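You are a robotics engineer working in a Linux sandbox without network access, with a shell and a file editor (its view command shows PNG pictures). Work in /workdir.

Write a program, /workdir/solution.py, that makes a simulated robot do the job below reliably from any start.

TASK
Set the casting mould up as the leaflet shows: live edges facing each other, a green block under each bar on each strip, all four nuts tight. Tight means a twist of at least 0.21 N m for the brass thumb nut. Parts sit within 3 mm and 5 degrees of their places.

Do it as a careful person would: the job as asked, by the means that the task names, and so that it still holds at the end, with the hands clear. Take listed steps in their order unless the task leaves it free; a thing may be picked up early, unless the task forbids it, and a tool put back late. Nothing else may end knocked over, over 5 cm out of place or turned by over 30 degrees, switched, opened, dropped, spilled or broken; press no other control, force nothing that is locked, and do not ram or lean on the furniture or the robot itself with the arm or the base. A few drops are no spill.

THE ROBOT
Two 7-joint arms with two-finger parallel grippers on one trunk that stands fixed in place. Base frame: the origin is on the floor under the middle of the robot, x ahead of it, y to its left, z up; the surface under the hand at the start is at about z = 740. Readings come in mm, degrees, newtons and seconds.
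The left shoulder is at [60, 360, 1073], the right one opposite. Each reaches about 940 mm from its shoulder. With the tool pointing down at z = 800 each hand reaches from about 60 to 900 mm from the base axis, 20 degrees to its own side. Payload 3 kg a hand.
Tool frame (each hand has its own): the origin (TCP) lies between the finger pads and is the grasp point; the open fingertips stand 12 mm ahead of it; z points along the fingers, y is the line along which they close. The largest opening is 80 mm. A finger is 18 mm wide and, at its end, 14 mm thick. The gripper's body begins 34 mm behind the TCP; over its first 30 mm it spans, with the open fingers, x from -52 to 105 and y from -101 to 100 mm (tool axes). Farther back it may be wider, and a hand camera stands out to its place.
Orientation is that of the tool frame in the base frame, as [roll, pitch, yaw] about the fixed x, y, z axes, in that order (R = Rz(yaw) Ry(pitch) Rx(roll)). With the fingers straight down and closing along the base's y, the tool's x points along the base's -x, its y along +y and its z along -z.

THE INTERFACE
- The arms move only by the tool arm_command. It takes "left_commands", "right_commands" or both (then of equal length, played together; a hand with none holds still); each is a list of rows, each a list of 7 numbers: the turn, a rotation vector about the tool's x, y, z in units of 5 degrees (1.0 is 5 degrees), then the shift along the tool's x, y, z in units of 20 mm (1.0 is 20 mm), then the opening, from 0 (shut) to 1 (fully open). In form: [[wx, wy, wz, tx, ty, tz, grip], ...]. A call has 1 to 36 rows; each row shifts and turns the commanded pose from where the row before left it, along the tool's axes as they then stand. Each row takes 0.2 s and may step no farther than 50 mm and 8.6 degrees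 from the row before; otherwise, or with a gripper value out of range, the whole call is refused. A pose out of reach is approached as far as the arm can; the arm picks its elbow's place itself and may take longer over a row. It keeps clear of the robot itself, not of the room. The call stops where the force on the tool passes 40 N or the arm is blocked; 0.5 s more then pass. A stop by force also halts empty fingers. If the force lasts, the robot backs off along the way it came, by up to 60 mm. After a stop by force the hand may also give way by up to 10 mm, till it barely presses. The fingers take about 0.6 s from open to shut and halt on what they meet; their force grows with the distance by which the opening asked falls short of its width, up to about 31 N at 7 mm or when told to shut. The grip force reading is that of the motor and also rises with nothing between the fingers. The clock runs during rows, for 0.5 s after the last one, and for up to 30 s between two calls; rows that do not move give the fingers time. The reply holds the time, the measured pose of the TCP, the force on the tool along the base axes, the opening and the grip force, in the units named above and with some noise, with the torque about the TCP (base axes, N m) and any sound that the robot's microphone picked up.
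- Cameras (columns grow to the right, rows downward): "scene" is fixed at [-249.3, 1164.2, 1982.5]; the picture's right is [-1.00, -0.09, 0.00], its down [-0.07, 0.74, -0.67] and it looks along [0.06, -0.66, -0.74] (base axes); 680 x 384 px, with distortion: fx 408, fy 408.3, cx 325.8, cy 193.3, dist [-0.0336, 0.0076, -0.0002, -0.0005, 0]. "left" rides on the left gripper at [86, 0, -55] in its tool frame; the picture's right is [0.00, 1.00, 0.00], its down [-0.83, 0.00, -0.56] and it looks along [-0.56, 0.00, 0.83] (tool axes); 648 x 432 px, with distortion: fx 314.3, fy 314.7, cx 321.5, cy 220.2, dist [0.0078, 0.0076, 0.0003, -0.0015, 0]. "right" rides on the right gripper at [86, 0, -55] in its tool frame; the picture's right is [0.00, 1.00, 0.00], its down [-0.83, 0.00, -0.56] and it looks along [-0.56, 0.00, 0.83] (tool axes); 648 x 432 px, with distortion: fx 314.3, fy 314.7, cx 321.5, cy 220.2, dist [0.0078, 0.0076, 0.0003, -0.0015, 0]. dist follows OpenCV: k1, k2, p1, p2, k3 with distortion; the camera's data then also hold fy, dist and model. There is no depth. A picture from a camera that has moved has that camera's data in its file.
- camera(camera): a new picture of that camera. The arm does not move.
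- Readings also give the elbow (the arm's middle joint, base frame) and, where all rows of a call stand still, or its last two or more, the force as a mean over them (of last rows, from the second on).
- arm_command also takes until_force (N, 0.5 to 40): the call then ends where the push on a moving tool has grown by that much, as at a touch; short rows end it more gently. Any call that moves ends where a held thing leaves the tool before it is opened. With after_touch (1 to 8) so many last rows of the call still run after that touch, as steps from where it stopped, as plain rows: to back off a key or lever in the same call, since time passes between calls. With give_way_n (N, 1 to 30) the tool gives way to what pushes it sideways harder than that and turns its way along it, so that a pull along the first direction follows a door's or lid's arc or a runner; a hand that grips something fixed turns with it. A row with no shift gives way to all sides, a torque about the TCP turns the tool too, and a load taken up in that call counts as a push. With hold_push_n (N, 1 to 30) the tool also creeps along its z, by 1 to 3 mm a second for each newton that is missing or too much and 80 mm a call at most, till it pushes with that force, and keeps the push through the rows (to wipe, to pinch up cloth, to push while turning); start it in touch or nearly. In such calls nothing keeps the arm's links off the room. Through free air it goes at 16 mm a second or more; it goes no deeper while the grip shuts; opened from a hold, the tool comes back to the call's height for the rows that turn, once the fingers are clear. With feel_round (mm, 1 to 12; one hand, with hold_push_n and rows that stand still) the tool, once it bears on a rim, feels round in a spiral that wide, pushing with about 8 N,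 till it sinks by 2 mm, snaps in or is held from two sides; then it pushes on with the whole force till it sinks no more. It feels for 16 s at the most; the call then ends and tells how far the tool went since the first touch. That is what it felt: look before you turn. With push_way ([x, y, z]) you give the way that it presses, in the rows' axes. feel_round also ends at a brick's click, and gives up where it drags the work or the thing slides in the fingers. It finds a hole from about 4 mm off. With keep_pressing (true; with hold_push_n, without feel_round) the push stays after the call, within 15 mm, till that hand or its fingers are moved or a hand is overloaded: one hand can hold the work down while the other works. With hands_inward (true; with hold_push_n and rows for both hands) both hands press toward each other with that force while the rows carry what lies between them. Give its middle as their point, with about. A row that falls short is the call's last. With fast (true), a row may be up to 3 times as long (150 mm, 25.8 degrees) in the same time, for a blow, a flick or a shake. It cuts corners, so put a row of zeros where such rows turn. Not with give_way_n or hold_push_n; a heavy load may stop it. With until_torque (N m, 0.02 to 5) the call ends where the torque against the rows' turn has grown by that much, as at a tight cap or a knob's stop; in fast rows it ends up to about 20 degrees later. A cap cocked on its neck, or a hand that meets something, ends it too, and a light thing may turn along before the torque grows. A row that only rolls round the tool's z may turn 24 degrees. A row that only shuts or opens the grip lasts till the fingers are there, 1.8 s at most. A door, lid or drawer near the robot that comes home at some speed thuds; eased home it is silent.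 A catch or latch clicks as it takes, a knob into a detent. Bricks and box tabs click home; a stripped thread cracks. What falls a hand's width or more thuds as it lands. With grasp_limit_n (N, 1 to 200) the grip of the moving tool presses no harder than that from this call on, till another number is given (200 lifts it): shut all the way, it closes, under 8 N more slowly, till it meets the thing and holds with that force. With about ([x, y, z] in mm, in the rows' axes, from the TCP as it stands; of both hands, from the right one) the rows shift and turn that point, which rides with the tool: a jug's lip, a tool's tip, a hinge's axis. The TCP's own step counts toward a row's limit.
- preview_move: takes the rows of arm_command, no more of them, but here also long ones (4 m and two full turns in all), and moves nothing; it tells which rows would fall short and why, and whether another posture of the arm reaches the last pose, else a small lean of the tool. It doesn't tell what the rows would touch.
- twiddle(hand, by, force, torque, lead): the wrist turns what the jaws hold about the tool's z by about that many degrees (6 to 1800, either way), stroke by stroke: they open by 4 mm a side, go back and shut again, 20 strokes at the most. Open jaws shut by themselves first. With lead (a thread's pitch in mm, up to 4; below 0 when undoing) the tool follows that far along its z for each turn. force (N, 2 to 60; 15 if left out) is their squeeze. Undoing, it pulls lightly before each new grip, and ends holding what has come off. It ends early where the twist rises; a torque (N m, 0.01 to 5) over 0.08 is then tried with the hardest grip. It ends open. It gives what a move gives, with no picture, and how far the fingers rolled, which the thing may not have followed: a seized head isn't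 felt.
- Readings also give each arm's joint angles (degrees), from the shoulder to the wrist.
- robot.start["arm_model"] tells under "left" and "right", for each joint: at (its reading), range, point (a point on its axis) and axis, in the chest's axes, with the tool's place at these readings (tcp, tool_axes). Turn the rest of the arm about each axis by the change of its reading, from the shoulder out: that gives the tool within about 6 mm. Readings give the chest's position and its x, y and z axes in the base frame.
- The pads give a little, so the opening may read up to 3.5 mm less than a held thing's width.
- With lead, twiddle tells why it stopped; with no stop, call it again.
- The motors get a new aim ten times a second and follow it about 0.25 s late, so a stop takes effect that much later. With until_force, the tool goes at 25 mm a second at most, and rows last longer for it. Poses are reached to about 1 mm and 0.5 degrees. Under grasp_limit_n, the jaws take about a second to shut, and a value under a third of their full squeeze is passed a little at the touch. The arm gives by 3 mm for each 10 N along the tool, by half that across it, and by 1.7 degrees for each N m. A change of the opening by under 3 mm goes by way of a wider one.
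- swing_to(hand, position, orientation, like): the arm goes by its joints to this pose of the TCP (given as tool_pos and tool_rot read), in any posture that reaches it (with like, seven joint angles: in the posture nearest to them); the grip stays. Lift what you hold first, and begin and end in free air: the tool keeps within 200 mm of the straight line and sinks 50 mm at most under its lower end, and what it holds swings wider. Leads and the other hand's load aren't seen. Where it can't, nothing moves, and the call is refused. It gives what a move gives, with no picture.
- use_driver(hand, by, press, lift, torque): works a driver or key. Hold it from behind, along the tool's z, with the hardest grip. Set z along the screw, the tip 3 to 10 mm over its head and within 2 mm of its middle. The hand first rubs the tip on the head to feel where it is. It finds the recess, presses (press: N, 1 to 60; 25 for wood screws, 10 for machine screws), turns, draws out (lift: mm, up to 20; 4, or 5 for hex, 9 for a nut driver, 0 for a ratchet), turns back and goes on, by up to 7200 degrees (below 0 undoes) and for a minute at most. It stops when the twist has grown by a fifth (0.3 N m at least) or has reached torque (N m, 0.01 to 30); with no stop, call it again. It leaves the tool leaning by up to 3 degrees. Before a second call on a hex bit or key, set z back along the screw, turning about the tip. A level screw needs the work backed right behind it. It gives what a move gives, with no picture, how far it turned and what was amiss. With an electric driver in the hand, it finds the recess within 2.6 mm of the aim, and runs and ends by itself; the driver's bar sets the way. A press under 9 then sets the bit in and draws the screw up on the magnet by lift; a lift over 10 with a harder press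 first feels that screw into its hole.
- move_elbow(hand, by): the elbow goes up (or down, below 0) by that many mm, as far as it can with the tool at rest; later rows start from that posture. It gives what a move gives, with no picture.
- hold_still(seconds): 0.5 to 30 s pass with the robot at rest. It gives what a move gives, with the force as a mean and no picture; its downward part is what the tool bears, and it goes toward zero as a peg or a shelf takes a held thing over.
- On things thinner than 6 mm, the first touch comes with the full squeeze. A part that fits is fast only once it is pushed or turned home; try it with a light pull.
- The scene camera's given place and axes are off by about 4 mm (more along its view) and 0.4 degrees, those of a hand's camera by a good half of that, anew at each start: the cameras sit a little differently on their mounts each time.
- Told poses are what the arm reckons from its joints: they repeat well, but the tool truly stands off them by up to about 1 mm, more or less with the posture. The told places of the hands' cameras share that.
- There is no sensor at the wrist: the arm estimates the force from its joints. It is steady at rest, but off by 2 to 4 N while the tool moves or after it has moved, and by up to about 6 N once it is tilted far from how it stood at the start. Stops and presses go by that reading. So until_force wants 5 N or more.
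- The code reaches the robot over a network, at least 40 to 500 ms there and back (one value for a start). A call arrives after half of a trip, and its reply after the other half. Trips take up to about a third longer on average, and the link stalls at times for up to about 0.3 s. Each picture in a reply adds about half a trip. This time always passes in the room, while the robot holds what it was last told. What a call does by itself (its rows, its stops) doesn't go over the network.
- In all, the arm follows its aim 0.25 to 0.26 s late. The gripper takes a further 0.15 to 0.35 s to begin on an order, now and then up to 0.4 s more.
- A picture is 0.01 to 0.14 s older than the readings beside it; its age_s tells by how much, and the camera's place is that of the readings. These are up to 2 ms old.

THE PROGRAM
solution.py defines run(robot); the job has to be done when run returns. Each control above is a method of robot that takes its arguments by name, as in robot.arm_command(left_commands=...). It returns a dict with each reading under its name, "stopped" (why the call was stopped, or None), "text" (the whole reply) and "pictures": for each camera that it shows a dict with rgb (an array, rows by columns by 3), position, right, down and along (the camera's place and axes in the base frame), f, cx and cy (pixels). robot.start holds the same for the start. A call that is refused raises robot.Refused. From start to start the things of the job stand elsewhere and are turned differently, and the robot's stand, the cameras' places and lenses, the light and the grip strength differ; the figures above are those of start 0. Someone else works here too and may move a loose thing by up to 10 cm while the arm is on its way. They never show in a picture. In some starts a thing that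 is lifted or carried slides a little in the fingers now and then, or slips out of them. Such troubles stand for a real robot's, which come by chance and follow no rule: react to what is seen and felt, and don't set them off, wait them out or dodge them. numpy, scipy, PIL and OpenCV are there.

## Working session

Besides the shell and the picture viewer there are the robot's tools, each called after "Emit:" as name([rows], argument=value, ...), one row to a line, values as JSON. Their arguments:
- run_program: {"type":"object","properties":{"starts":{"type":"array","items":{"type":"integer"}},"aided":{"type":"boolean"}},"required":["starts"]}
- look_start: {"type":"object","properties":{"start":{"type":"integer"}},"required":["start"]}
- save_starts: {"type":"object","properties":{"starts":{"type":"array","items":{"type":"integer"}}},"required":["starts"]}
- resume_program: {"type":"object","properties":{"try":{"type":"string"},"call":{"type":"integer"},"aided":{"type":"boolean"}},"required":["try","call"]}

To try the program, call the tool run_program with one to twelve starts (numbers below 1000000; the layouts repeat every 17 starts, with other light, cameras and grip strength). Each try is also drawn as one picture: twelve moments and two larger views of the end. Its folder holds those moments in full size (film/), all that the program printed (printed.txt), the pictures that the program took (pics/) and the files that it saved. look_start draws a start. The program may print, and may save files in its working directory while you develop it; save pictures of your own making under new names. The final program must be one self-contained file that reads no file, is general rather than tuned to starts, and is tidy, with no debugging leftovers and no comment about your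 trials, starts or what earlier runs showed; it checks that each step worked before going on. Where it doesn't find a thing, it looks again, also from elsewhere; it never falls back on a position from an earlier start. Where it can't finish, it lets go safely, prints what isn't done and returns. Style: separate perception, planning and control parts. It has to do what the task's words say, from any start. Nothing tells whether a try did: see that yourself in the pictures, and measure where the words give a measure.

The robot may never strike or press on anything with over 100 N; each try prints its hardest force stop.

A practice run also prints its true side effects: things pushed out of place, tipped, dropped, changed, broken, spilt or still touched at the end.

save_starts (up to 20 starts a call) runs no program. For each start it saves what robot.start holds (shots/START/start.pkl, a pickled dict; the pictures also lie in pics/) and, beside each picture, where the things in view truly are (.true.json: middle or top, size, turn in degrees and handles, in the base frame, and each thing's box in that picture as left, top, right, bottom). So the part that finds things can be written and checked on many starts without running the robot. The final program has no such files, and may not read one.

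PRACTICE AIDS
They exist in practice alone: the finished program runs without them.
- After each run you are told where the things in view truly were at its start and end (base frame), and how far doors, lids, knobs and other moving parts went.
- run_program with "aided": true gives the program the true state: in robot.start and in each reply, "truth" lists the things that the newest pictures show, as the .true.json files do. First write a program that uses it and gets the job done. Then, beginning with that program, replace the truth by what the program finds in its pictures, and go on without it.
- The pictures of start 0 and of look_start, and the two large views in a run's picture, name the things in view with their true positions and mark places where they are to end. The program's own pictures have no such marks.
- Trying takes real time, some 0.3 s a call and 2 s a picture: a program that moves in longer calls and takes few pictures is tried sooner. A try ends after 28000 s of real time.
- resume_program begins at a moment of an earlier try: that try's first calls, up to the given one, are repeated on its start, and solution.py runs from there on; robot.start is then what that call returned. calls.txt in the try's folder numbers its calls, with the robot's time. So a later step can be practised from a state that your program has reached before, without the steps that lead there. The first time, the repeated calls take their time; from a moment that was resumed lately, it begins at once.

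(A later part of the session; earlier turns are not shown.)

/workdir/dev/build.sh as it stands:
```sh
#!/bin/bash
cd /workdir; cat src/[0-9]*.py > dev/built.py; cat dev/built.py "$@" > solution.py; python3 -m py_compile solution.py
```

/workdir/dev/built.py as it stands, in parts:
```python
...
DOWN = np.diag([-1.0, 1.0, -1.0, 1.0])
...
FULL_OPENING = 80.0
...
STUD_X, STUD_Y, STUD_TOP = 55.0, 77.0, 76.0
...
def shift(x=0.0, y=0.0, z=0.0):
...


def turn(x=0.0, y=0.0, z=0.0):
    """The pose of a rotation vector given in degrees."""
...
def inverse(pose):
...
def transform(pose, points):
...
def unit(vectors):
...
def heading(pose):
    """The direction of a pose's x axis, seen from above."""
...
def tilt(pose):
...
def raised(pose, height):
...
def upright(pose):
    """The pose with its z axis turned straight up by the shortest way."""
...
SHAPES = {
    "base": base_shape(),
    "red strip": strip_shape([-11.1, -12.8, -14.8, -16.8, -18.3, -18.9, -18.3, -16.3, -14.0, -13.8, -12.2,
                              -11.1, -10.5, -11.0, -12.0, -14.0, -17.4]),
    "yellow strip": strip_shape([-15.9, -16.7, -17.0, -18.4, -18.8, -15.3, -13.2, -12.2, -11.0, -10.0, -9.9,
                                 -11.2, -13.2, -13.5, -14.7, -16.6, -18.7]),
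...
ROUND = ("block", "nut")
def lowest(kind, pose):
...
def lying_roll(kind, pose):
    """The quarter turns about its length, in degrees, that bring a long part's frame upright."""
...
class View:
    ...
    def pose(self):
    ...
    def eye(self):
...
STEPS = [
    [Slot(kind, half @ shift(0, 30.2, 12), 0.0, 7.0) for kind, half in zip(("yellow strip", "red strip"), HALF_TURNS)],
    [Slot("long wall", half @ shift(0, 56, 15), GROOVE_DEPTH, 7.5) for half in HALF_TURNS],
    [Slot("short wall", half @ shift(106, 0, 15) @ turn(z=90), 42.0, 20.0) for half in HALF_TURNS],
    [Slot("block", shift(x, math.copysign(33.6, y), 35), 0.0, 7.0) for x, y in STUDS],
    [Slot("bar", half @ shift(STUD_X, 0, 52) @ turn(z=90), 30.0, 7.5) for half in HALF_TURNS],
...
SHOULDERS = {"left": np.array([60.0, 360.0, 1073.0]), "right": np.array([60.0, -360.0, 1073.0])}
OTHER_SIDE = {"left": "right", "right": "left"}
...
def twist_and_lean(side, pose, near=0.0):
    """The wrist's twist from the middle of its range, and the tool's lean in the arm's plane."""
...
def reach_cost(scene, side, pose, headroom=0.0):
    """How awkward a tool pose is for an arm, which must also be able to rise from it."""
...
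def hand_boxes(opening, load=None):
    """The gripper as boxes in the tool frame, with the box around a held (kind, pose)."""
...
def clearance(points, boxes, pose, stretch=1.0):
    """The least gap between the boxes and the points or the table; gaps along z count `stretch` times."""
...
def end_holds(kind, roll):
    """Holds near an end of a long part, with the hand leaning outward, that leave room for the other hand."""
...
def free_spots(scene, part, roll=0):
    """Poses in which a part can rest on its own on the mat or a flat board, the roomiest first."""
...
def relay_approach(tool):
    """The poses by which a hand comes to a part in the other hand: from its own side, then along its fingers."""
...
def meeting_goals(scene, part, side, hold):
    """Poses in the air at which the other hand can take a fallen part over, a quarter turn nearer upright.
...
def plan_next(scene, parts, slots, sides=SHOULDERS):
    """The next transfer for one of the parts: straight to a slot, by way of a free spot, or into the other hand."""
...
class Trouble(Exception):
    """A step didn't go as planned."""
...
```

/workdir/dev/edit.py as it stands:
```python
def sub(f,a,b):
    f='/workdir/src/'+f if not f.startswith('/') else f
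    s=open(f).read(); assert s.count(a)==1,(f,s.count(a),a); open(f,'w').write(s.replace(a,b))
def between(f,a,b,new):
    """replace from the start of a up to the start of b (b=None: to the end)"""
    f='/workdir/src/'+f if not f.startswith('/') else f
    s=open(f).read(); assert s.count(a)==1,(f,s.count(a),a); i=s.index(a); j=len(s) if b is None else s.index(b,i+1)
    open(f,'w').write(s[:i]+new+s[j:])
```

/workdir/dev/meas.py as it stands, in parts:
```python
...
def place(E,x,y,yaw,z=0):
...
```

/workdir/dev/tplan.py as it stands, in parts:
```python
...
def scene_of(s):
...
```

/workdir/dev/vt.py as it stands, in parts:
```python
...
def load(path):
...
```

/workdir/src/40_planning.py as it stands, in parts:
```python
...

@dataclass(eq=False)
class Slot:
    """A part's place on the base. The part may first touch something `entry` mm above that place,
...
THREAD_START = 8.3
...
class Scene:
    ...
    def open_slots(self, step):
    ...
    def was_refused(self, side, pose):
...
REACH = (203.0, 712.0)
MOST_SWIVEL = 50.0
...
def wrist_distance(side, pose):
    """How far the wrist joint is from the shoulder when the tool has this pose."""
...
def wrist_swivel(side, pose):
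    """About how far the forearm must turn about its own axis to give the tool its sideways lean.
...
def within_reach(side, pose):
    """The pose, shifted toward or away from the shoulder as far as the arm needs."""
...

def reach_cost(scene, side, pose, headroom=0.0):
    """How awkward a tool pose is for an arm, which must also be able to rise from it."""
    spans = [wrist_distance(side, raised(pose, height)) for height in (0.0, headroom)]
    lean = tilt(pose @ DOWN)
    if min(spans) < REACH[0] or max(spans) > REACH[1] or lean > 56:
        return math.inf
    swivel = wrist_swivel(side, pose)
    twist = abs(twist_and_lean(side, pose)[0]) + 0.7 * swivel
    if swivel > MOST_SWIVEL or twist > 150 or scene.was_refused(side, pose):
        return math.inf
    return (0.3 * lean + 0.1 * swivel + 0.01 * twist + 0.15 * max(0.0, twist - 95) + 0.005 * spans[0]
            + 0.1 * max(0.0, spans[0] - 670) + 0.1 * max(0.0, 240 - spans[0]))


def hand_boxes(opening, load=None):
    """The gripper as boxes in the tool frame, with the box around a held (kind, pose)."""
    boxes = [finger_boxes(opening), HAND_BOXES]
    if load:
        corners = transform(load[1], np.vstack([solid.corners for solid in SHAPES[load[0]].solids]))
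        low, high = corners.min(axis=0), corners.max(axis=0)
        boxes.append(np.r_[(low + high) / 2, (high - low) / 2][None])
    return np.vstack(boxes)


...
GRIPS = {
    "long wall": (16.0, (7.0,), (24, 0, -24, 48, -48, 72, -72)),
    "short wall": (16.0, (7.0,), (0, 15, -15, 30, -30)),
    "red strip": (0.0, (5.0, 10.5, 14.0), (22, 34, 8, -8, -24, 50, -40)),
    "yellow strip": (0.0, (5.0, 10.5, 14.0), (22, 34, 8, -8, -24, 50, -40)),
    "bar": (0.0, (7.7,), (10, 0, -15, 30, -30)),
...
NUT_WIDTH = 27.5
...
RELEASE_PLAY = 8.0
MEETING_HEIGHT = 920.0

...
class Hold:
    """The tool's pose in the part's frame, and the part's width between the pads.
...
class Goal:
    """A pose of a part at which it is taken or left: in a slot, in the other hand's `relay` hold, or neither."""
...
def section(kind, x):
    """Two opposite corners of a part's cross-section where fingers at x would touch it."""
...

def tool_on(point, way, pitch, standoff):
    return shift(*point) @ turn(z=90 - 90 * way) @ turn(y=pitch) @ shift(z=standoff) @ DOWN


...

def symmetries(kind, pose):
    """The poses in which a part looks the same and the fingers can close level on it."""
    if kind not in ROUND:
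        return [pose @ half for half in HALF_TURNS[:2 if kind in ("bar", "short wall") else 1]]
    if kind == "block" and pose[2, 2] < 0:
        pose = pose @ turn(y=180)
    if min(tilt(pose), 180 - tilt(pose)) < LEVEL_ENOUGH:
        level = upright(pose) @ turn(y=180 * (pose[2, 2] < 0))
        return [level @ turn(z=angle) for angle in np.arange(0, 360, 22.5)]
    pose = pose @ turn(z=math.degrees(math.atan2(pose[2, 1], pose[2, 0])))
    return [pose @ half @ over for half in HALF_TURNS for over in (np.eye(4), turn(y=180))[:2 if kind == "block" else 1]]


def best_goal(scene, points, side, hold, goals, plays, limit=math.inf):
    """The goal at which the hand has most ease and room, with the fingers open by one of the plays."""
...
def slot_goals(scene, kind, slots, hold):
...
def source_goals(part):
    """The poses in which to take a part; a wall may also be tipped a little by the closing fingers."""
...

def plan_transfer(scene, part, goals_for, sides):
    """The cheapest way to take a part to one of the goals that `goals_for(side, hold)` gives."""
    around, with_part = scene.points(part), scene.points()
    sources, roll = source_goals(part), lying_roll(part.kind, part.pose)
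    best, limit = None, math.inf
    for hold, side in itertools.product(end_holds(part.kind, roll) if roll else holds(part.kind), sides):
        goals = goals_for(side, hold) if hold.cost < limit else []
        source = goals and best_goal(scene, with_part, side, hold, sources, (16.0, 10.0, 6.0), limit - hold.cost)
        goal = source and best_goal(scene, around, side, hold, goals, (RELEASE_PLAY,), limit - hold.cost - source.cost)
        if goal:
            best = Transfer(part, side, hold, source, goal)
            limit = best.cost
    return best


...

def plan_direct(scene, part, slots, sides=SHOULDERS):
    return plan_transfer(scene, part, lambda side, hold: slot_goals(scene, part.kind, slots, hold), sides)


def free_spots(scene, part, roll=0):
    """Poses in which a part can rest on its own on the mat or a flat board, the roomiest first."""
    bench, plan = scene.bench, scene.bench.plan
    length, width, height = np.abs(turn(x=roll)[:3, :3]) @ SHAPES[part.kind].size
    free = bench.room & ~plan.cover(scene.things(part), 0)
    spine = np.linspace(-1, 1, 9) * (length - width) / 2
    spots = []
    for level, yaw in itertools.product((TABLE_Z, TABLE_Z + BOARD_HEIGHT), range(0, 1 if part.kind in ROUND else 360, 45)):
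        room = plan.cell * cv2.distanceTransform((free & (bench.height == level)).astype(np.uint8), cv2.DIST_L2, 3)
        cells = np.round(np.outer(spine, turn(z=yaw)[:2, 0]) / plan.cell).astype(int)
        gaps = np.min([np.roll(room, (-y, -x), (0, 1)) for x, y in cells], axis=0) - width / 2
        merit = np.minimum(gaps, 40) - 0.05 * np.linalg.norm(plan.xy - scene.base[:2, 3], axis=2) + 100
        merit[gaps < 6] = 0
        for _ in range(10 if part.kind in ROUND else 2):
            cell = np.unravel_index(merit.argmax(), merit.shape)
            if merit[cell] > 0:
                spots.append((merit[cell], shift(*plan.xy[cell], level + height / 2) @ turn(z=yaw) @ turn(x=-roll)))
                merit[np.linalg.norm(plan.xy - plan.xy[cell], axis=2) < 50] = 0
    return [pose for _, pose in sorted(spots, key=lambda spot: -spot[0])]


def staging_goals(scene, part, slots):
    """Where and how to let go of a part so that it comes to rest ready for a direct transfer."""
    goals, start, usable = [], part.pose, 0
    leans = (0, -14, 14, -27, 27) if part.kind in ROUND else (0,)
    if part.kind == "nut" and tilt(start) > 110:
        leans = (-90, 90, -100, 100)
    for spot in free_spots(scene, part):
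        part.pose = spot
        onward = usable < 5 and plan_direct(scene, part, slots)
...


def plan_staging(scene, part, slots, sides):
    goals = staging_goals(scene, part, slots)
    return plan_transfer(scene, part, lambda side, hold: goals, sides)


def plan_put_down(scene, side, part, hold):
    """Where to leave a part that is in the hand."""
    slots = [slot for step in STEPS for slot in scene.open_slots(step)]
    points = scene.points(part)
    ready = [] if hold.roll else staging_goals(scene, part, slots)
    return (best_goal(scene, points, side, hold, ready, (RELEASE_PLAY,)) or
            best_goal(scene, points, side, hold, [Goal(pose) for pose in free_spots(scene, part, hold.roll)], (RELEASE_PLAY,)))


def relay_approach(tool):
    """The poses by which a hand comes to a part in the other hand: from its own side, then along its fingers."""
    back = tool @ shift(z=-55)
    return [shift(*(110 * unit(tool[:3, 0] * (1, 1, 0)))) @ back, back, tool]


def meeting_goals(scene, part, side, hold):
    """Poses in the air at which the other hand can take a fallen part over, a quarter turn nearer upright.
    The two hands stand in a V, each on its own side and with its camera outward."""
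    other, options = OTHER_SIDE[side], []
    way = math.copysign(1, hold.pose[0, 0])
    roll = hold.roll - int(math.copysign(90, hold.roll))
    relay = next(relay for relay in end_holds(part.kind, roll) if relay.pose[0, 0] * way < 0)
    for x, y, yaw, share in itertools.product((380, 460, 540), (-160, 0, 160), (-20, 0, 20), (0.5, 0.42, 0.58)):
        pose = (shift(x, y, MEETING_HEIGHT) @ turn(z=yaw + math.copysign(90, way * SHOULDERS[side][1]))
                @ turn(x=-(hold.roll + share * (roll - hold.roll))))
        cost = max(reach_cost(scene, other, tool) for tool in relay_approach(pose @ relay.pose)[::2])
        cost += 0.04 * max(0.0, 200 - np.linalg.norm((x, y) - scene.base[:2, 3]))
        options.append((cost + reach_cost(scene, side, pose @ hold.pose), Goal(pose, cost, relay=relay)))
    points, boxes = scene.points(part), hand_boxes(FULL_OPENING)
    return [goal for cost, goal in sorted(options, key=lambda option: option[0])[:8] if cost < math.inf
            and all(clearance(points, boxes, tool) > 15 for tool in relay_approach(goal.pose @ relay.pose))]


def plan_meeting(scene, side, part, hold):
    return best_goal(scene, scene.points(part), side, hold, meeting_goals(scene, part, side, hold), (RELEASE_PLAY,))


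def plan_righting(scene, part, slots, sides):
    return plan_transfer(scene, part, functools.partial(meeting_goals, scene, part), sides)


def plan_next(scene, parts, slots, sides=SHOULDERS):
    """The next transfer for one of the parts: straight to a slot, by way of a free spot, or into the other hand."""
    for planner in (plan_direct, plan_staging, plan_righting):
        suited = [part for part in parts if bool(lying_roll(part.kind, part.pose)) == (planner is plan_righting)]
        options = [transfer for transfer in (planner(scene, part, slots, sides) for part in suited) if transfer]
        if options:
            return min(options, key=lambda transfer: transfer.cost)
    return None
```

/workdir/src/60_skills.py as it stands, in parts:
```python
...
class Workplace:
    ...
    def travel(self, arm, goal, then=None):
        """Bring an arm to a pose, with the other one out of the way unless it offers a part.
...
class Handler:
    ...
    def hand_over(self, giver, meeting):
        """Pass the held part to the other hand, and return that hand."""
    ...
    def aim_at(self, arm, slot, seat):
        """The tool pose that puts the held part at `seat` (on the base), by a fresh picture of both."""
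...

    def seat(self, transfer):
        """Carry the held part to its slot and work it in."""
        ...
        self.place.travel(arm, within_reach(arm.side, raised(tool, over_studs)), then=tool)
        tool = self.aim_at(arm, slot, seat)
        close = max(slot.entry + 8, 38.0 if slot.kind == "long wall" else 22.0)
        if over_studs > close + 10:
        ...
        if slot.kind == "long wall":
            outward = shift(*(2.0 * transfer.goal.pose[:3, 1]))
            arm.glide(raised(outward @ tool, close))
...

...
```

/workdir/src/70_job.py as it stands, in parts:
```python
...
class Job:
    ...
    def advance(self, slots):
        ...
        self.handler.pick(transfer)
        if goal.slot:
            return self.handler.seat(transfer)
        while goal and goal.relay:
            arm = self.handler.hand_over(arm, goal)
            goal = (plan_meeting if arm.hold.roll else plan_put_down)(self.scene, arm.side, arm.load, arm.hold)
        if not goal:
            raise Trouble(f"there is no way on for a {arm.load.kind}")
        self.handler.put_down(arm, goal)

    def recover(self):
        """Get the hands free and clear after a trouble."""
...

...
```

```bash
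cd /workdir/dev && cat > t13.py <<'E'
from tplan import *
np.set_printoptions(precision=0,suppress=True,linewidth=200)
def one(s):
    sc=scene_of(s); out=[f'== {s}']; rng=np.random.default_rng(s)
    for kind,roll in (('short wall',90),('long wall',-90),('red strip',90),('yellow strip',180),('bar',90)):
        p=[p for p in sc.parts if p.kind==kind][0]; keep=p.pose
        spots=free_spots(sc,p,roll)
        if not spots: out.append(f'  {kind} no spot'); continue
        p.pose=spots[rng.integers(len(spots))]
        t=time.time(); tr=plan_next(sc,[p],[x for st in STEPS for x in st if x.kind==kind]); t=time.time()-t
        if not tr: out.append(f'  {kind} NO PLAN {p.pose[:3,3]} {heading(p.pose):.0f} {t:.1f}s'); p.pose=keep; continue
        side,hold,g=tr.side,tr.hold,tr.goal; o=f'  {kind} {p.pose[:3,3]} h{heading(p.pose):.0f} {t:.1f}s c{tr.cost:.0f}'
        while g and g.relay:
            other=OTHER_SIDE[side]
            o+=f' | {side} {g.pose[:3,3]} h{heading(g.pose):.0f} {twist_and_lean(side,g.pose@hold.pose)} {twist_and_lean(other,g.pose@g.relay.pose)}'
            side,hold=other,g.relay; t=time.time()
            g=(plan_meeting if hold.roll else plan_put_down)(sc,side,p,hold); o+=f' {time.time()-t:.1f}s'
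        out.append(o+f' -> {g and g.pose[:3,3]} {g and round(g.cost)}'); p.pose=keep
    return '\n'.join(out)
if __name__=='__main__':
    with Pool(2) as p:
        for o in p.imap(one,[int(a) for a in sys.argv[1:]]): print(o,flush=True)
E
ls /tmp/known*.pkl | wc -l; time python3 t13.py 1 2 5 6 9 12
```

```text
16
== 1
  short wall [384. -32. 746.] h-135 0.7s c47 | right [460.   0. 920.] h-70 [ 30.  -1. -39.] [ 18. -50.  17.] 7.7s -> [400.  76. 761.] 13
  long wall NO PLAN [664. -28. 746.] 90 0.9s
  red strip [ 564. -284.  768.] h135 0.9s c51 | right [460.   0. 920.] h-70 [ 31.  -1. -39.] [ 18. -50.  17.] 14.9s -> [ 508. -260.  761.] 18
  yellow strip [404.  32. 752.] h-90 0.8s c60 | left [460.   0. 920.] h-110 [-34.  -1. -39.] [-18.  50.  17.] 0.1s | right [460.   0. 920.] h-70 [ 31.  -1. -39.] [ 18. -50.  17.] 10.3s -> None None
  bar NO PLAN [404.  36. 751.] 90 0.9s
== 2
  short wall [484. -56. 746.] h-45 0.7s c47 | left [460.   0. 920.] h-110 [-30.   1. -39.] [-18.  50.  17.] 2.0s -> [488.  84. 761.] 14
  long wall NO PLAN [768. -28. 746.] -90 0.9s
  red strip NO PLAN [768. -12. 759.] -90 0.9s
  yellow strip NO PLAN [768.  -4. 752.] 90 0.7s
  bar [ 568. -364.  760.] h0 0.8s c50 | right [460.   0. 920.] h-70 [ 31.  -1. -39.] [ 18. -50.  17.] 1.9s -> None None
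== 5
  short wall NO PLAN [432.  76. 746.] -45 0.5s
  long wall NO PLAN [404. 144. 746.] -90 0.8s
  red strip NO PLAN [416.  84. 759.] 90 0.8s
  yellow strip [ 516. -148.  761.] h0 0.9s c45 | left [460.   0. 920.] h-110 [-31.   1. -39.] [-18.  50.  17.] 0.1s | right [460.   0. 920.] h-70 [ 31.  -1. -39.] [ 18. -50.  17.] 17.7s -> [ 516. -148.  761.] 22
  bar NO PLAN [712. 192. 751.] -90 1.0s
== 6
  short wall NO PLAN [600. 188. 746.] 90 0.6s
  long wall no spot
  red strip [564. 180. 759.] h135 0.9s c54 | right [540.   0. 920.] h-70 [ 36.   3. -39.] [ 13. -48.  22.] 33.6s -> [ 476. -148.  761.] 19
  yellow strip NO PLAN [388. -72. 752.] 180 0.9s
  bar NO PLAN [624.  -4. 751.] 90 0.9s
== 9
  short wall NO PLAN [456. -68. 755.] 90 0.4s
  long wall NO PLAN [712. 228. 746.] -90 0.8s
  red strip [504. -20. 768.] h180 0.9s c42 | right [460.   0. 920.] h-70 [ 31.  -1. -39.] [ 18. -50.  17.] 17.5s -> [552. -36. 761.] 22
  yellow strip [700. 208. 752.] h-90 0.8s c46 | left [460.   0. 920.] h-110 [-34.  -1. -39.] [-18.  50.  17.] 0.1s | right [460.   0. 920.] h-70 [ 31.  -1. -39.] [ 18. -50.  17.] 27.8s -> [ 552. -100.  761.] 22
  bar NO PLAN [700. 156. 751.] -90 1.0s
== 12
  short wall NO PLAN [ 336. -312.  755.] 90 0.5s
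  long wall NO PLAN [612.  32. 746.] -90 0.9s
  red strip [ 328. -280.  768.] h-90 1.0s c46 | left [540.   0. 920.] h-110 [-36.  -3. -39.] [-13.  48.  22.] 22.1s -> [ 476. -188.  761.] 18
  yellow strip [ 388. -280.  761.] h-135 0.9s c47 | left [540.   0. 920.] h-110 [-36.  -3. -39.] [-13.  48.  22.] 0.1s | right [540.   0. 920.] h-70 [ 36.   3. -39.] [ 13. -48.  22.] 31.3s -> [ 472. -248.  761.] 25
  bar NO PLAN [612.  32. 751.] 90 0.8s
real	2m14.661s
user	3m41.935s
sys	0m0.533s
```

```bash
cd /workdir/dev && cat > t14.py <<'E'
from tplan import *
np.set_printoptions(precision=0,suppress=True,linewidth=200)
sc=scene_of(2); p=[p for p in sc.parts if p.kind=='short wall'][0]
# feasibility map of the V: side 'left' gives
for roll in (90,-90):
  for hold in end_holds('short wall',roll)[:2]:
    way=math.copysign(1,hold.pose[0,0]); relay=next(r for r in end_holds('short wall',0) if r.pose[0,0]*way<0)
    res=[]
    for x,y,z,yaw,share in itertools.product((380,460,540,620,700),(-240,-120,0,120,240),(880,940,1000),(-40,-20,0,20,40),(0.5,0.4,0.6)):
        pose=shift(x,y,z)@turn(z=yaw+math.copysign(90,way))@turn(x=-(roll*(1-share)))
        a=reach_cost(sc,'left',pose@hold.pose,35); b=[reach_cost(sc,'right',t) for t in relay_approach(pose@relay.pose)]
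        if a+max(b)<99: res.append((round(a+max(b),1),x,y,z,yaw,share,twist_and_lean('left',pose@hold.pose),twist_and_lean('right',pose@relay.pose)))
    res.sort(key=lambda r:r[0]); print(roll,way,len(res)); [print('  ',*r) for r in res[:6]]
E
python3 t14.py
```

```text
90 -1.0 165
   33.7 380 -240 1000 -40 0.4 [-29.   1. -37.] [-15.  50.  22.]
   33.9 380 -240 940 -40 0.4 [-29.   1. -37.] [-15.  50.  22.]
   34.2 380 -240 880 -40 0.4 [-29.   1. -37.] [-15.  50.  22.]
   34.2 460 -240 1000 -40 0.6 [-37.   1. -55.] [-10.  35.  13.]
   34.3 380 -120 1000 -40 0.5 [-37.  -1. -46.] [-32.  46.   2.]
   34.3 460 -240 1000 -40 0.5 [-36.  -1. -46.] [-11.  42.  19.]
90 1.0 177
   34.7 380 240 1000 40 0.6 [ 16. -51.  21.] [ 29.  -1. -37.]
   34.9 540 120 1000 20 0.6 [  3. -45.  31.] [ 26.  -4. -37.]
   35.7 540 120 940 20 0.6 [  3. -45.  31.] [ 26.  -4. -37.]
   35.7 620 240 1000 20 0.6 [-12. -35.  42.] [ 24.  -5. -37.]
   35.8 620 120 1000 20 0.6 [ -0. -43.  34.] [ 30.  -1. -37.]
   35.9 620 240 940 20 0.6 [-12. -35.  42.] [ 24.  -5. -37.]
-90 -1.0 177
   34.7 380 240 1000 40 0.6 [ 16. -51.  21.] [ 29.  -1. -37.]
   34.9 540 120 1000 20 0.6 [  3. -45.  31.] [ 26.  -4. -37.]
   35.7 540 120 940 20 0.6 [  3. -45.  31.] [ 26.  -4. -37.]
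   35.7 620 240 1000 20 0.6 [-12. -35.  42.] [ 24.  -5. -37.]
   35.8 620 120 1000 20 0.6 [ -0. -43.  34.] [ 30.  -1. -37.]
   35.9 620 240 940 20 0.6 [-12. -35.  42.] [ 24.  -5. -37.]
-90 1.0 165
   33.7 380 -240 1000 -40 0.4 [-29.   1. -37.] [-15.  50.  22.]
   33.9 380 -240 940 -40 0.4 [-29.   1. -37.] [-15.  50.  22.]
   34.2 380 -240 880 -40 0.4 [-29.   1. -37.] [-15.  50.  22.]
   34.2 460 -240 1000 -40 0.6 [-37.   1. -55.] [-10.  35.  13.]
   34.3 380 -120 1000 -40 0.5 [-37.  -1. -46.] [-32.  46.   2.]
   34.3 460 -240 1000 -40 0.5 [-36.  -1. -46.] [-11.  42.  19.]
```

```bash
cd /workdir/dev && python3 - <<'E'
from edit import *
sub('40_planning.py','itertools.product((380, 460, 540), (-160, 0, 160), (-20, 0, 20), (0.5, 0.42, 0.58)):','itertools.product((400, 470, 540, 610), range(-220, 221, 110), (-36, -20, 20, 36), (0.5, 0.41, 0.59)):')
sub('40_planning.py','MEETING_HEIGHT = 920.0','MEETING_HEIGHT = 940.0')
sub('40_planning.py','''        cost = max(reach_cost(scene, other, tool) for tool in relay_approach(pose @ relay.pose)[::2])
        cost += 0.04 * max(0.0, 200 - np.linalg.norm((x, y) - scene.base[:2, 3]))
        options.append((cost + reach_cost(scene, side, pose @ hold.pose), Goal(pose, cost, relay=relay)))
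''','''        own = max(reach_cost(scene, side, tool) for tool in relay_approach(pose @ hold.pose)[::2])
        if own < math.inf:
            cost = max(reach_cost(scene, other, tool) for tool in relay_approach(pose @ relay.pose)[::2])
            cost += 0.04 * max(0.0, 200 - np.linalg.norm((x, y) - scene.base[:2, 3]))
            options.append((cost + own, Goal(pose, cost, relay=relay)))
''')
# quicker put-down planning: only spots that this hand can serve
between('40_planning.py','def staging_goals','def plan_staging','''def staging_goals(scene, part, slots, spots):
    """Where and how to let go of a part so that it comes to rest on a spot, ready for a direct transfer."""
    goals, start, usable = [], part.pose, 0
    leans = (0, -14, 14, -27, 27) if part.kind in ROUND else (0,)
    if part.kind == "nut" and tilt(start) > 110:
        leans = (-90, 90, -100, 100)
    for spot in spots:
        part.pose = spot
        onward = usable < 5 and plan_direct(scene, part, slots)
        if onward:
            usable += 1
            for pose, lean in itertools.product(symmetries(part.kind, spot), leans):
                pose = pose @ turn(y=lean)
                pose = raised(pose, lowest(part.kind, spot) - lowest(part.kind, pose))
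                goals.append(Goal(pose, onward.cost + 0.5 * abs(abs(lean) - abs(leans[0]))))
    part.pose = start
    return goals


''')
sub('40_planning.py','    goals = staging_goals(scene, part, slots)\n    return plan_transfer','    goals = staging_goals(scene, part, slots, free_spots(scene, part))\n    return plan_transfer')
between('40_planning.py','def plan_put_down','def relay_approach','''def plan_put_down(scene, side, part, hold):
    """Where to leave a part that is in the hand: ready for its slot if that can be, else anywhere free."""
    points, spots = scene.points(part), free_spots(scene, part, hold.roll)
    if part.kind not in ROUND:
        spots = [spot for spot in spots if best_goal(scene, points, side, hold, [Goal(spot)], (RELEASE_PLAY,))]
    slots = [slot for step in STEPS for slot in scene.open_slots(step)]
    ready = [] if hold.roll else staging_goals(scene, part, slots, spots[:12])
    return (best_goal(scene, points, side, hold, ready, (RELEASE_PLAY,))
            or best_goal(scene, points, side, hold, [Goal(spot) for spot in spots], (RELEASE_PLAY,)))


''')
sub('40_planning.py','for _ in range(10 if part.kind in ROUND else 2):','for _ in range(10 if part.kind in ROUND else 3):')
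E
./build.sh; time python3 t13.py 1 2 5 6 9 12
```

```text
== 1
  short wall [384. -32. 746.] h-135 1.4s c41 | right [400. 220. 940.] h-54 [ 28.  -3. -38.] [ 13. -49.  23.] 3.3s -> [384. -64. 761.] 11
  long wall NO PLAN [664. -28. 746.] -90 2.1s
  red strip [588. 140. 759.] h0 2.2s c42 | left [ 400. -220.  940.] h-126 [-29.   2. -38.] [-12.  49.  23.] 7.2s -> [ 464. -236.  761.] 18
  yellow strip NO PLAN [664. -28. 752.] -90 2.1s
  bar [404.  36. 751.] h-90 2.1s c41 | right [400. 220. 940.] h-54 [ 29.  -2. -38.] [ 13. -49.  23.] 0.5s -> [ 472. -308.  755.] 23
== 2
  short wall NO PLAN [488. 100. 746.] 135 1.4s
  long wall NO PLAN [768. -28. 746.] -90 2.2s
  red strip NO PLAN [768. -12. 759.] -90 2.1s
  yellow strip NO PLAN [768.  -4. 752.] -90 2.1s
  bar [ 568. -364.  760.] h0 2.1s c41 | right [ 610. -220.  940.] h70 [11. 36. 40.] [-25.   5. -38.] 0.1s -> None None
== 5
  short wall NO PLAN [688. 240. 746.] -45 1.2s
  long wall NO PLAN [716. 184. 746.] 90 2.2s
  red strip [416.  84. 759.] h90 2.1s c45 | right [ 610. -220.  940.] h70 [13. 34. 42.] [-25.   5. -38.] 6.0s -> [568. -88. 761.] 22
  yellow strip [ 516. -148.  761.] h0 2.2s c43 | left [ 400. -220.  940.] h-126 [-29.   2. -38.] [-12.  49.  23.] 0.1s | right [400. 220. 940.] h-54 [ 29.  -2. -38.] [ 13. -49.  23.] 8.9s -> [ 516. -148.  761.] 22
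  bar [408. 136. 751.] h-90 2.2s c49 | left [ 610. -110.  940.] h-110 [-34.  -1. -38.] [-0. 43. 33.] 2.2s -> [ 568. -216.  755.] 17
== 6
  short wall NO PLAN [600. 188. 746.] -90 1.1s
  long wall no spot
  red strip NO PLAN [628.  72. 759.] 90 2.1s
  yellow strip NO PLAN [388. -72. 752.] 180 2.4s
  bar [ 436. -312.  760.] h0 2.2s c41 | right [ 610. -220.  940.] h70 [11. 36. 40.] [-25.   5. -38.] 0.4s -> [ 488. -312.  755.] 24
== 9
  short wall NO PLAN [700. 228. 746.] -90 1.1s
  long wall NO PLAN [716. 128. 746.] -90 2.3s
  red strip [ 552. -136.  768.] h180 2.2s c46 | right [400. 220. 940.] h-54 [ 31.  -1. -38.] [ 13. -49.  23.] 7.0s -> [552. -36. 761.] 22
  yellow strip [ 552. -100.  761.] h0 2.2s c42 | left [ 400. -220.  940.] h-126 [-29.   2. -38.] [-12.  49.  23.] 0.1s | right [400. 220. 940.] h-54 [ 29.  -2. -38.] [ 13. -49.  23.] 19.6s -> [ 488. -132.  761.] 21
  bar [700. 208. 751.] h90 2.0s c51 | left [400.   0. 940.] h54 [-35. -16.  51.] [-34. -35. -15.] 1.7s -> [ 552. -212.  755.] 19
== 12
  short wall NO PLAN [ 336. -312.  755.] 90 1.1s
  long wall NO PLAN [612.  32. 746.] -90 2.1s
  red strip [ 328. -280.  768.] h-90 2.1s c40 | left [ 400. -220.  940.] h-126 [-29.   2. -38.] [-12.  49.  23.] 4.0s -> [ 476. -188.  761.] 18
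  yellow strip [ 388. -280.  761.] h-135 2.1s c41 | left [ 400. -220.  940.] h-126 [-29.   2. -38.] [-12.  49.  23.] 0.1s | right [400. 220. 940.] h-54 [ 29.  -2. -38.] [ 13. -49.  23.] 15.5s -> [ 364. -264.  761.] 19
  bar NO PLAN [612.  32. 751.] -90 2.0s
real	1m14.298s
user	2m25.452s
sys	0m0.361s
```

```bash
cd /workdir/dev && cat > t14.py <<'E'
from tplan import *
np.set_printoptions(precision=0,suppress=True,linewidth=200)
for s,kind,roll,pos,h in ((2,'short wall',90,(488,100,746),135),(6,'short wall',90,(600,188,746),-90),(12,'short wall',90,(336,-312,755),90),(12,'long wall',-90,(612,32,746),-90),(5,'short wall',90,(688,240,746),-45)):
    sc=scene_of(s); p=[p for p in sc.parts if p.kind==kind][0]; p.pose=shift(*pos)@turn(z=h)@turn(x=-roll); pts=sc.points()
    print(s,kind,sc.base[:3,3],lying_roll(kind,p.pose))
    for hold in end_holds(kind,roll):
        t=p.pose@hold.pose
        print('  ',hold.pose[:3,3],hold.width,[round(reach_cost(sc,sd,t,35),1) for sd in SHOULDERS],[round(clearance(pts,hand_boxes(hold.width+pl),t,3.0),1) for pl in (16,6)],[len(meeting_goals(sc,p,sd,hold)) for sd in SHOULDERS])
E
python3 t14.py
```

```text
2 short wall [636.  -6. 758.] 90
   [-41.  -9.   0.] 42.0 [np.float64(14.9), np.float64(7.3)] [np.float64(-6.4), np.float64(-6.4)] [8, 8]
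   [41. -9.  0.] 42.0 [np.float64(5.1), np.float64(16.1)] [np.float64(-10.1), np.float64(-10.1)] [8, 8]
   [-43.  -8.   0.] 42.0 [np.float64(18.9), np.float64(12.4)] [np.float64(-26.1), np.float64(-26.1)] [3, 8]
   [43. -8.  0.] 42.0 [inf, inf] [np.float64(-17.0), np.float64(-17.0)] [8, 3]
6 short wall [436.  73. 758.] 90
   [-41.  -9.   0.] 42.0 [np.float64(7.2), inf] [np.float64(-14.5), np.float64(-14.5)] [8, 8]
   [41. -9.  0.] 42.0 [inf, np.float64(6.8)] [np.float64(-21.1), np.float64(-21.1)] [8, 6]
   [-43.  -8.   0.] 42.0 [np.float64(13.3), inf] [np.float64(-14.5), np.float64(-14.5)] [3, 8]
   [43. -8.  0.] 42.0 [inf, np.float64(12.3)] [np.float64(-21.0), np.float64(-21.0)] [8, 2]
12 short wall [475.  31. 758.] 90
   [-41.  -9.   0.] 42.0 [inf, inf] [np.float64(4.2), np.float64(3.0)] [8, 8]
   [41. -9.  0.] 42.0 [np.float64(6.3), inf] [np.float64(-5.9), np.float64(-4.8)] [8, 8]
   [-43.  -8.   0.] 42.0 [inf, inf] [np.float64(1.4), np.float64(1.4)] [3, 8]
   [43. -8.  0.] 42.0 [np.float64(12.0), inf] [np.float64(-7.5), np.float64(-6.6)] [8, 3]
12 long wall [475.  31. 758.] -90
   [-51.   9.   0.] 42.0 [np.float64(7.0), inf] [np.float64(-26.4), np.float64(-26.4)] [8, 8]
   [51.  9.  0.] 42.0 [inf, np.float64(7.0)] [np.float64(-27.9), np.float64(-27.9)] [8, 8]
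   [-53.   8.   0.] 42.0 [np.float64(13.3), inf] [np.float64(-21.2), np.float64(-21.2)] [8, 2]
   [53.  8.  0.] 42.0 [inf, np.float64(13.1)] [np.float64(-30.7), np.float64(-30.7)] [2, 8]
   [-76.   9.   0.] 42.0 [np.float64(7.1), inf] [np.float64(-21.2), np.float64(-21.2)] [8, 8]
   [76.  9.  0.] 42.0 [inf, np.float64(7.0)] [np.float64(-28.3), np.float64(-28.3)] [8, 8]
   [-78.   8.   0.] 42.0 [np.float64(13.3), inf] [np.float64(-20.2), np.float64(-20.2)] [8, 1]
   [78.  8.  0.] 42.0 [inf, np.float64(13.2)] [np.float64(-29.7), np.float64(-29.7)] [1, 8]
5 short wall [569. 131. 758.] 90
   [-41.  -9.   0.] 42.0 [np.float64(6.4), inf] [np.float64(-8.4), np.float64(-8.4)] [8, 8]
   [41. -9.  0.] 42.0 [inf, inf] [np.float64(-23.4), np.float64(-23.4)] [8, 8]
   [-43.  -8.   0.] 42.0 [inf, inf] [np.float64(-13.6), np.float64(-13.6)] [3, 8]
   [43. -8.  0.] 42.0 [inf, inf] [np.float64(-31.3), np.float64(-31.3)] [8, 3]
```

```bash
cd /workdir/dev && python3 - <<'E'
from edit import *
sub('40_planning.py','@dataclass\nclass Hold','@dataclass(eq=False)\nclass Hold')
between('40_planning.py','def tool_on(','def symmetries','''def hold_at(kind, roll, way, offset, pitch, standoff, lean=0.0):
    """A hold that is `offset` mm from the part's middle toward the camera's side, which `way` gives."""
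    corners = transform(turn(x=-roll), section(kind, -way * offset))
    low, high = corners.min(axis=0), corners.max(axis=0)
    level = max(high[2] - 9, low[2] + 8) if roll else GRIPS[kind][0]
    pose = (turn(x=roll) @ shift(low[0], (low[1] + high[1]) / 2, level) @ turn(z=90 - 90 * way) @ turn(y=pitch)
            @ shift(z=standoff) @ turn(x=lean) @ DOWN)
    return Hold(pose, NUT_WIDTH if kind == "nut" else high[1] - low[1], 0.05 * abs(pitch) + abs(lean), roll)


@functools.cache
def holds(kind, roll=0):
    """All the holds on a part, the best first."""
    _, standoffs, offsets = GRIPS[kind]
    pitches = range(-120, 121, 15) if kind in ROUND else (0, -12, 12, -24, 24)
    ways = (1,) if len(symmetries(kind, np.eye(4))) > 1 and not roll else (1, -1)
    if roll:
        end = int(SHAPES[kind].size[0] / 2 - 9)
        standoffs, offsets, pitches = (7.0, 9.5), sorted(np.linspace(-end, end, 9), key=abs), (0, -14, 14)
    found = []
    for (i, standoff), (j, offset), pitch, way, lean in itertools.product(
            enumerate(standoffs), enumerate(offsets), pitches, ways, (0, -5, 5) if roll else (0,)):
        found.append(hold_at(kind, roll, way, offset, pitch, standoff, lean))
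        found[-1].cost += 2.0 * i + 1.5 * j
    return sorted(found, key=lambda hold: hold.cost)


@functools.cache
def end_holds(kind, roll):
    """Holds near an end of a long part, with the hand leaning outward, that leave room for the other hand."""
    offsets = (40,) if kind == "short wall" else (50, 75)
    return [hold_at(kind, roll, way, offset, -10, 7.0 if roll else GRIPS[kind][1][0]) for offset in offsets for way in (1, -1)]


''')
between('40_planning.py','def plan_transfer','        goals = goals_for(','''def plan_transfer(scene, part, choices, goals_for, sides):
    """The cheapest way to take a part, by one of the holds, to one of the goals that `goals_for(side, hold)` gives."""
    around, with_part = scene.points(part), scene.points()
    sources = source_goals(part)
    best, limit = None, math.inf
    for hold, side in itertools.product(choices, sides):
''')
between('40_planning.py','def plan_direct','def free_spots','''def relay_approach(tool):
    """The poses by which a hand comes to a part in the other hand: from its own side, then along its fingers."""
    back = tool @ shift(z=-55)
    return [shift(*(110 * unit(tool[:3, 0] * (1, 1, 0)))) @ back, back, tool]


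@functools.cache
def meetings(kind, side, hold):
    """Poses in the air at which the other hand can take a fallen part over, a quarter turn nearer upright.
    The two hands stand in a V, each on its own side and with its camera outward."""
    way, roll = math.copysign(1, hold.pose[0, 0]), hold.roll - int(math.copysign(90, hold.roll))
    relay = next(relay for relay in end_holds(kind, roll) if relay.pose[0, 0] * way < 0)
    options = []
    for x, y, yaw, share in itertools.product(range(400, 611, 70), range(-220, 221, 110), (-36, -20, 20, 36), (0.5, 0.41, 0.59)):
        pose = (shift(x, y, MEETING_HEIGHT) @ turn(z=yaw + math.copysign(90, way * SHOULDERS[side][1]))
                @ turn(x=-(hold.roll + share * (roll - hold.roll))))
        giver, taker = (max(posture_cost(arm, tool) for tool in relay_approach(pose @ grip.pose)[::2])
                        for arm, grip in ((side, hold), (OTHER_SIDE[side], relay)))
        if giver + taker < math.inf:
            options.append((giver + taker, Goal(pose, taker, relay=relay)))
    return [goal for _, goal in sorted(options, key=lambda option: option[0])]


def meeting_goals(scene, part, side, hold):
    """The handiest meetings that leave the other hand room, rather beside the mould than above it."""
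    points, boxes = scene.points(part), hand_boxes(FULL_OPENING)

    def is_open(goal):
        return all(clearance(points, boxes, tool) > 15 and not scene.was_refused(OTHER_SIDE[side], tool)
                   for tool in relay_approach(goal.pose @ goal.relay.pose))

    return [replace(goal, cost=goal.cost + 0.04 * max(0.0, 200 - np.linalg.norm((goal.pose - scene.base)[:2, 3])))
            for goal in itertools.islice(filter(is_open, meetings(part.kind, side, hold)), 12)]


def plan_direct(scene, part, slots, sides=SHOULDERS):
    """A transfer straight to a slot or, for a fallen part, into the other hand."""
    roll = lying_roll(part.kind, part.pose)
    if roll:
        return plan_transfer(scene, part, end_holds(part.kind, roll), functools.partial(meeting_goals, scene, part), sides)
    return plan_transfer(scene, part, holds(part.kind), lambda side, hold: slot_goals(scene, part.kind, slots, hold), sides)


''')
between('40_planning.py','def plan_staging',None,'''def plan_staging(scene, part, slots, sides):
    roll = lying_roll(part.kind, part.pose)
    goals = staging_goals(scene, part, slots, free_spots(scene, part, roll))
    return plan_transfer(scene, part, holds(part.kind, roll), lambda side, hold: goals, sides)


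def plan_next(scene, parts, slots, sides=SHOULDERS):
    """The next transfer for one of the parts: a direct one, or else one to a free spot."""
    for planner in (plan_direct, plan_staging):
        options = [transfer for transfer in (planner(scene, part, slots, sides) for part in parts) if transfer]
        if options:
            return min(options, key=lambda transfer: transfer.cost)
    return None


def plan_onward(scene, side, part, hold, slots):
    """The next goal on the way to a slot for a part that is in the hand."""
    goals = meeting_goals(scene, part, side, hold) if hold.roll else slot_goals(scene, part.kind, slots, hold)
    return best_goal(scene, scene.points(part), side, hold, goals, (RELEASE_PLAY,)) or plan_put_down(scene, side, part, hold)


def plan_put_down(scene, side, part, hold):
    """Where to leave a part that is in the hand: ready for its slot if that can be, else anywhere free."""
    points, spots = scene.points(part), free_spots(scene, part, hold.roll)

    def best_of(goals):
        return best_goal(scene, points, side, hold, goals, (RELEASE_PLAY,))

    if part.kind not in ROUND:
        spots = [spot for spot in spots if best_of([Goal(spot)])][:12]
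    slots = [slot for step in STEPS for slot in scene.open_slots(step)]
    return best_of(staging_goals(scene, part, slots, spots)) or best_of([Goal(spot) for spot in spots])
''')
sub('40_planning.py','''            for pose, lean in itertools.product(symmetries(part.kind, spot), leans):''','''            for pose, lean in itertools.product([spot] if lying_roll(part.kind, spot) else symmetries(part.kind, spot), leans):''')
between('40_planning.py','def reach_cost','def hand_boxes','''def posture_cost(side, pose, headroom=0.0):
    """How awkward a tool pose is for an arm, which must also be able to rise from it."""
    spans = [wrist_distance(side, raised(pose, height)) for height in (0.0, headroom)]
    lean = tilt(pose @ DOWN)
    if min(spans) < REACH[0] or max(spans) > REACH[1] or lean > 56:
        return math.inf
    swivel = wrist_swivel(side, pose)
    twist = abs(twist_and_lean(side, pose)[0]) + 0.7 * swivel
    if swivel > MOST_SWIVEL or twist > 150:
        return math.inf
    return (0.3 * lean + 0.1 * swivel + 0.01 * twist + 0.15 * max(0.0, twist - 95) + 0.005 * spans[0]
            + 0.1 * max(0.0, spans[0] - 670) + 0.1 * max(0.0, 240 - spans[0]))


def reach_cost(scene, side, pose, headroom=0.0):
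    return math.inf if scene.was_refused(side, pose) else posture_cost(side, pose, headroom)


''')
between('70_job.py','        if goal.slot:\n','    def recover','''        while goal and goal.relay:
            arm = self.handler.hand_over(arm, goal)
            goal = plan_onward(self.scene, arm.side, arm.load, arm.hold, slots)
        if not goal:
            raise Trouble(f"there is no way on for a {arm.load.kind}")
        (self.handler.seat if goal.slot else self.handler.put_down)(arm, goal)

''')
between('60_skills.py','    def seat(self','        tool = self.aim_at(arm, slot, seat)\n        close','''    def seat(self, arm, goal):
        """Carry the held part to its slot and work it in."""
        slot, scene = goal.slot, self.scene
        seat = inverse(scene.base) @ goal.pose
        depth = THREAD_START if slot.kind == "nut" else 0.0
        tool = goal.pose @ arm.hold.pose
        over_studs = scene.base[2, 3] + STUD_TOP + 14 - lowest(slot.kind, goal.pose)
        self.place.travel(arm, within_reach(arm.side, raised(tool, over_studs)), then=tool)
''')
sub('60_skills.py','2.0 * transfer.goal.pose[:3, 1]','2.0 * goal.pose[:3, 1]')
sub('/workdir/dev/t13.py',"g=(plan_meeting if hold.roll else plan_put_down)(sc,side,p,hold);","g=plan_onward(sc,side,p,hold,[x for st in STEPS for x in st if x.kind==kind]);")
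sub('/workdir/dev/t13.py',"{g and round(g.cost)}')","{g and round(g.cost)} {g and bool(g.slot)}')")
E
./build.sh; time python3 t13.py 1 2 5 6 9 12
```

```text
== 1
  short wall [384. -32. 746.] h-135 1.0s c42 | right [400. 220. 940.] h-54 [ 28.  -3. -38.] [ 12. -49.  23.] 0.0s -> [535.  78. 773.] 12 True
  long wall NO PLAN [664. -28. 746.] -90 3.6s
  red strip [588. 140. 759.] h0 1.6s c42 | left [ 400. -220.  940.] h-126 [-29.   2. -38.] [-13.  49.  23.] 7.6s -> [ 464. -236.  761.] 18 False
  yellow strip NO PLAN [664. -28. 752.] -90 7.5s
  bar [404.  36. 751.] h-90 1.7s c41 | right [400. 220. 940.] h-54 [ 29.  -2. -38.] [ 13. -49.  23.] 0.0s -> [535.  27. 810.] 7 True
== 2
  short wall [488. 100. 746.] h135 10.9s c51 -> [488.  84. 746.] 47 False
  long wall NO PLAN [768. -28. 746.] -90 5.8s
  red strip NO PLAN [768. -12. 759.] -90 6.3s
  yellow strip NO PLAN [768.  -4. 752.] -90 7.0s
  bar [ 568. -364.  760.] h0 1.8s c41 | right [ 610. -220.  940.] h70 [13. 34. 41.] [-25.   5. -38.] 0.0s -> [638.  49. 810.] 7 True
== 5
  short wall NO PLAN [688. 240. 746.] -45 4.4s
  long wall NO PLAN [716. 184. 746.] 90 5.0s
  red strip [416.  84. 759.] h90 0.4s c43 | right [ 610. -220.  940.] h70 [13. 34. 42.] [-25.   5. -38.] 2.4s -> [568. -88. 761.] 22 False
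  yellow strip [ 516. -148.  761.] h0 0.5s c43 | left [ 400. -220.  940.] h-126 [-29.   2. -38.] [-12.  49.  23.] 0.2s | right [400. 220. 940.] h-54 [ 29.  -2. -38.] [ 13. -49.  22.] 9.2s -> [ 516. -148.  761.] 22 False
  bar [408. 136. 751.] h-90 0.4s c45 | left [ 400. -220.  940.] h-126 [-31.   1. -38.] [-13.  49.  23.] 0.0s -> [585.  79. 810.] 7 True
== 6
  short wall NO PLAN [600. 188. 746.] -90 9.5s
  long wall no spot
  red strip NO PLAN [628.  72. 759.] 90 6.3s
  yellow strip [388. -72. 752.] h180 13.6s c62 -> [ 464. -208.  761.] 47 False
  bar [ 436. -312.  760.] h0 0.4s c41 | right [ 610. -220.  940.] h70 [11. 36. 40.] [-25.   5. -38.] 0.0s -> [384.  93. 810.] 7 True
== 9
  short wall NO PLAN [700. 228. 746.] -90 5.3s
  long wall NO PLAN [716. 128. 746.] -90 2.6s
  red strip [ 552. -136.  768.] h180 0.5s c44 | right [400. 220. 940.] h-54 [ 31.  -1. -38.] [ 13. -49.  22.] 0.1s -> None None None
  yellow strip [ 552. -100.  761.] h0 0.5s c42 | left [ 400. -220.  940.] h-126 [-29.   2. -38.] [-12.  49.  23.] 0.1s | right [400. 220. 940.] h-54 [ 29.  -2. -38.] [ 13. -49.  22.] 19.1s -> [ 488. -132.  761.] 21 False
  bar [700. 208. 751.] h90 0.4s c49 | left [400.   0. 940.] h54 [-38. -13.  52.] [-34. -35. -15.] 0.0s -> [551. 123. 810.] 8 True
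== 12
  short wall [ 336. -312.  755.] h90 6.5s c56 -> [ 336. -232.  755.] 46 False
  long wall NO PLAN [612.  32. 746.] -90 2.7s
  red strip [ 328. -280.  768.] h-90 0.4s c40 | left [ 400. -220.  940.] h-126 [-31.   1. -38.] [-13.  49.  23.] 0.9s -> [ 476. -188.  761.] 18 False
  yellow strip [ 388. -280.  761.] h-135 0.4s c42 | left [ 400. -220.  940.] h-126 [-29.   2. -38.] [-12.  49.  23.] 0.2s | right [400. 220. 940.] h-54 [ 29.  -2. -38.] [ 13. -49.  22.] 13.3s -> [ 388. -280.  761.] 21 False
  bar NO PLAN [612.  32. 751.] -90 10.3s
real	1m43.759s
user	3m2.472s
sys	0m0.473s
```

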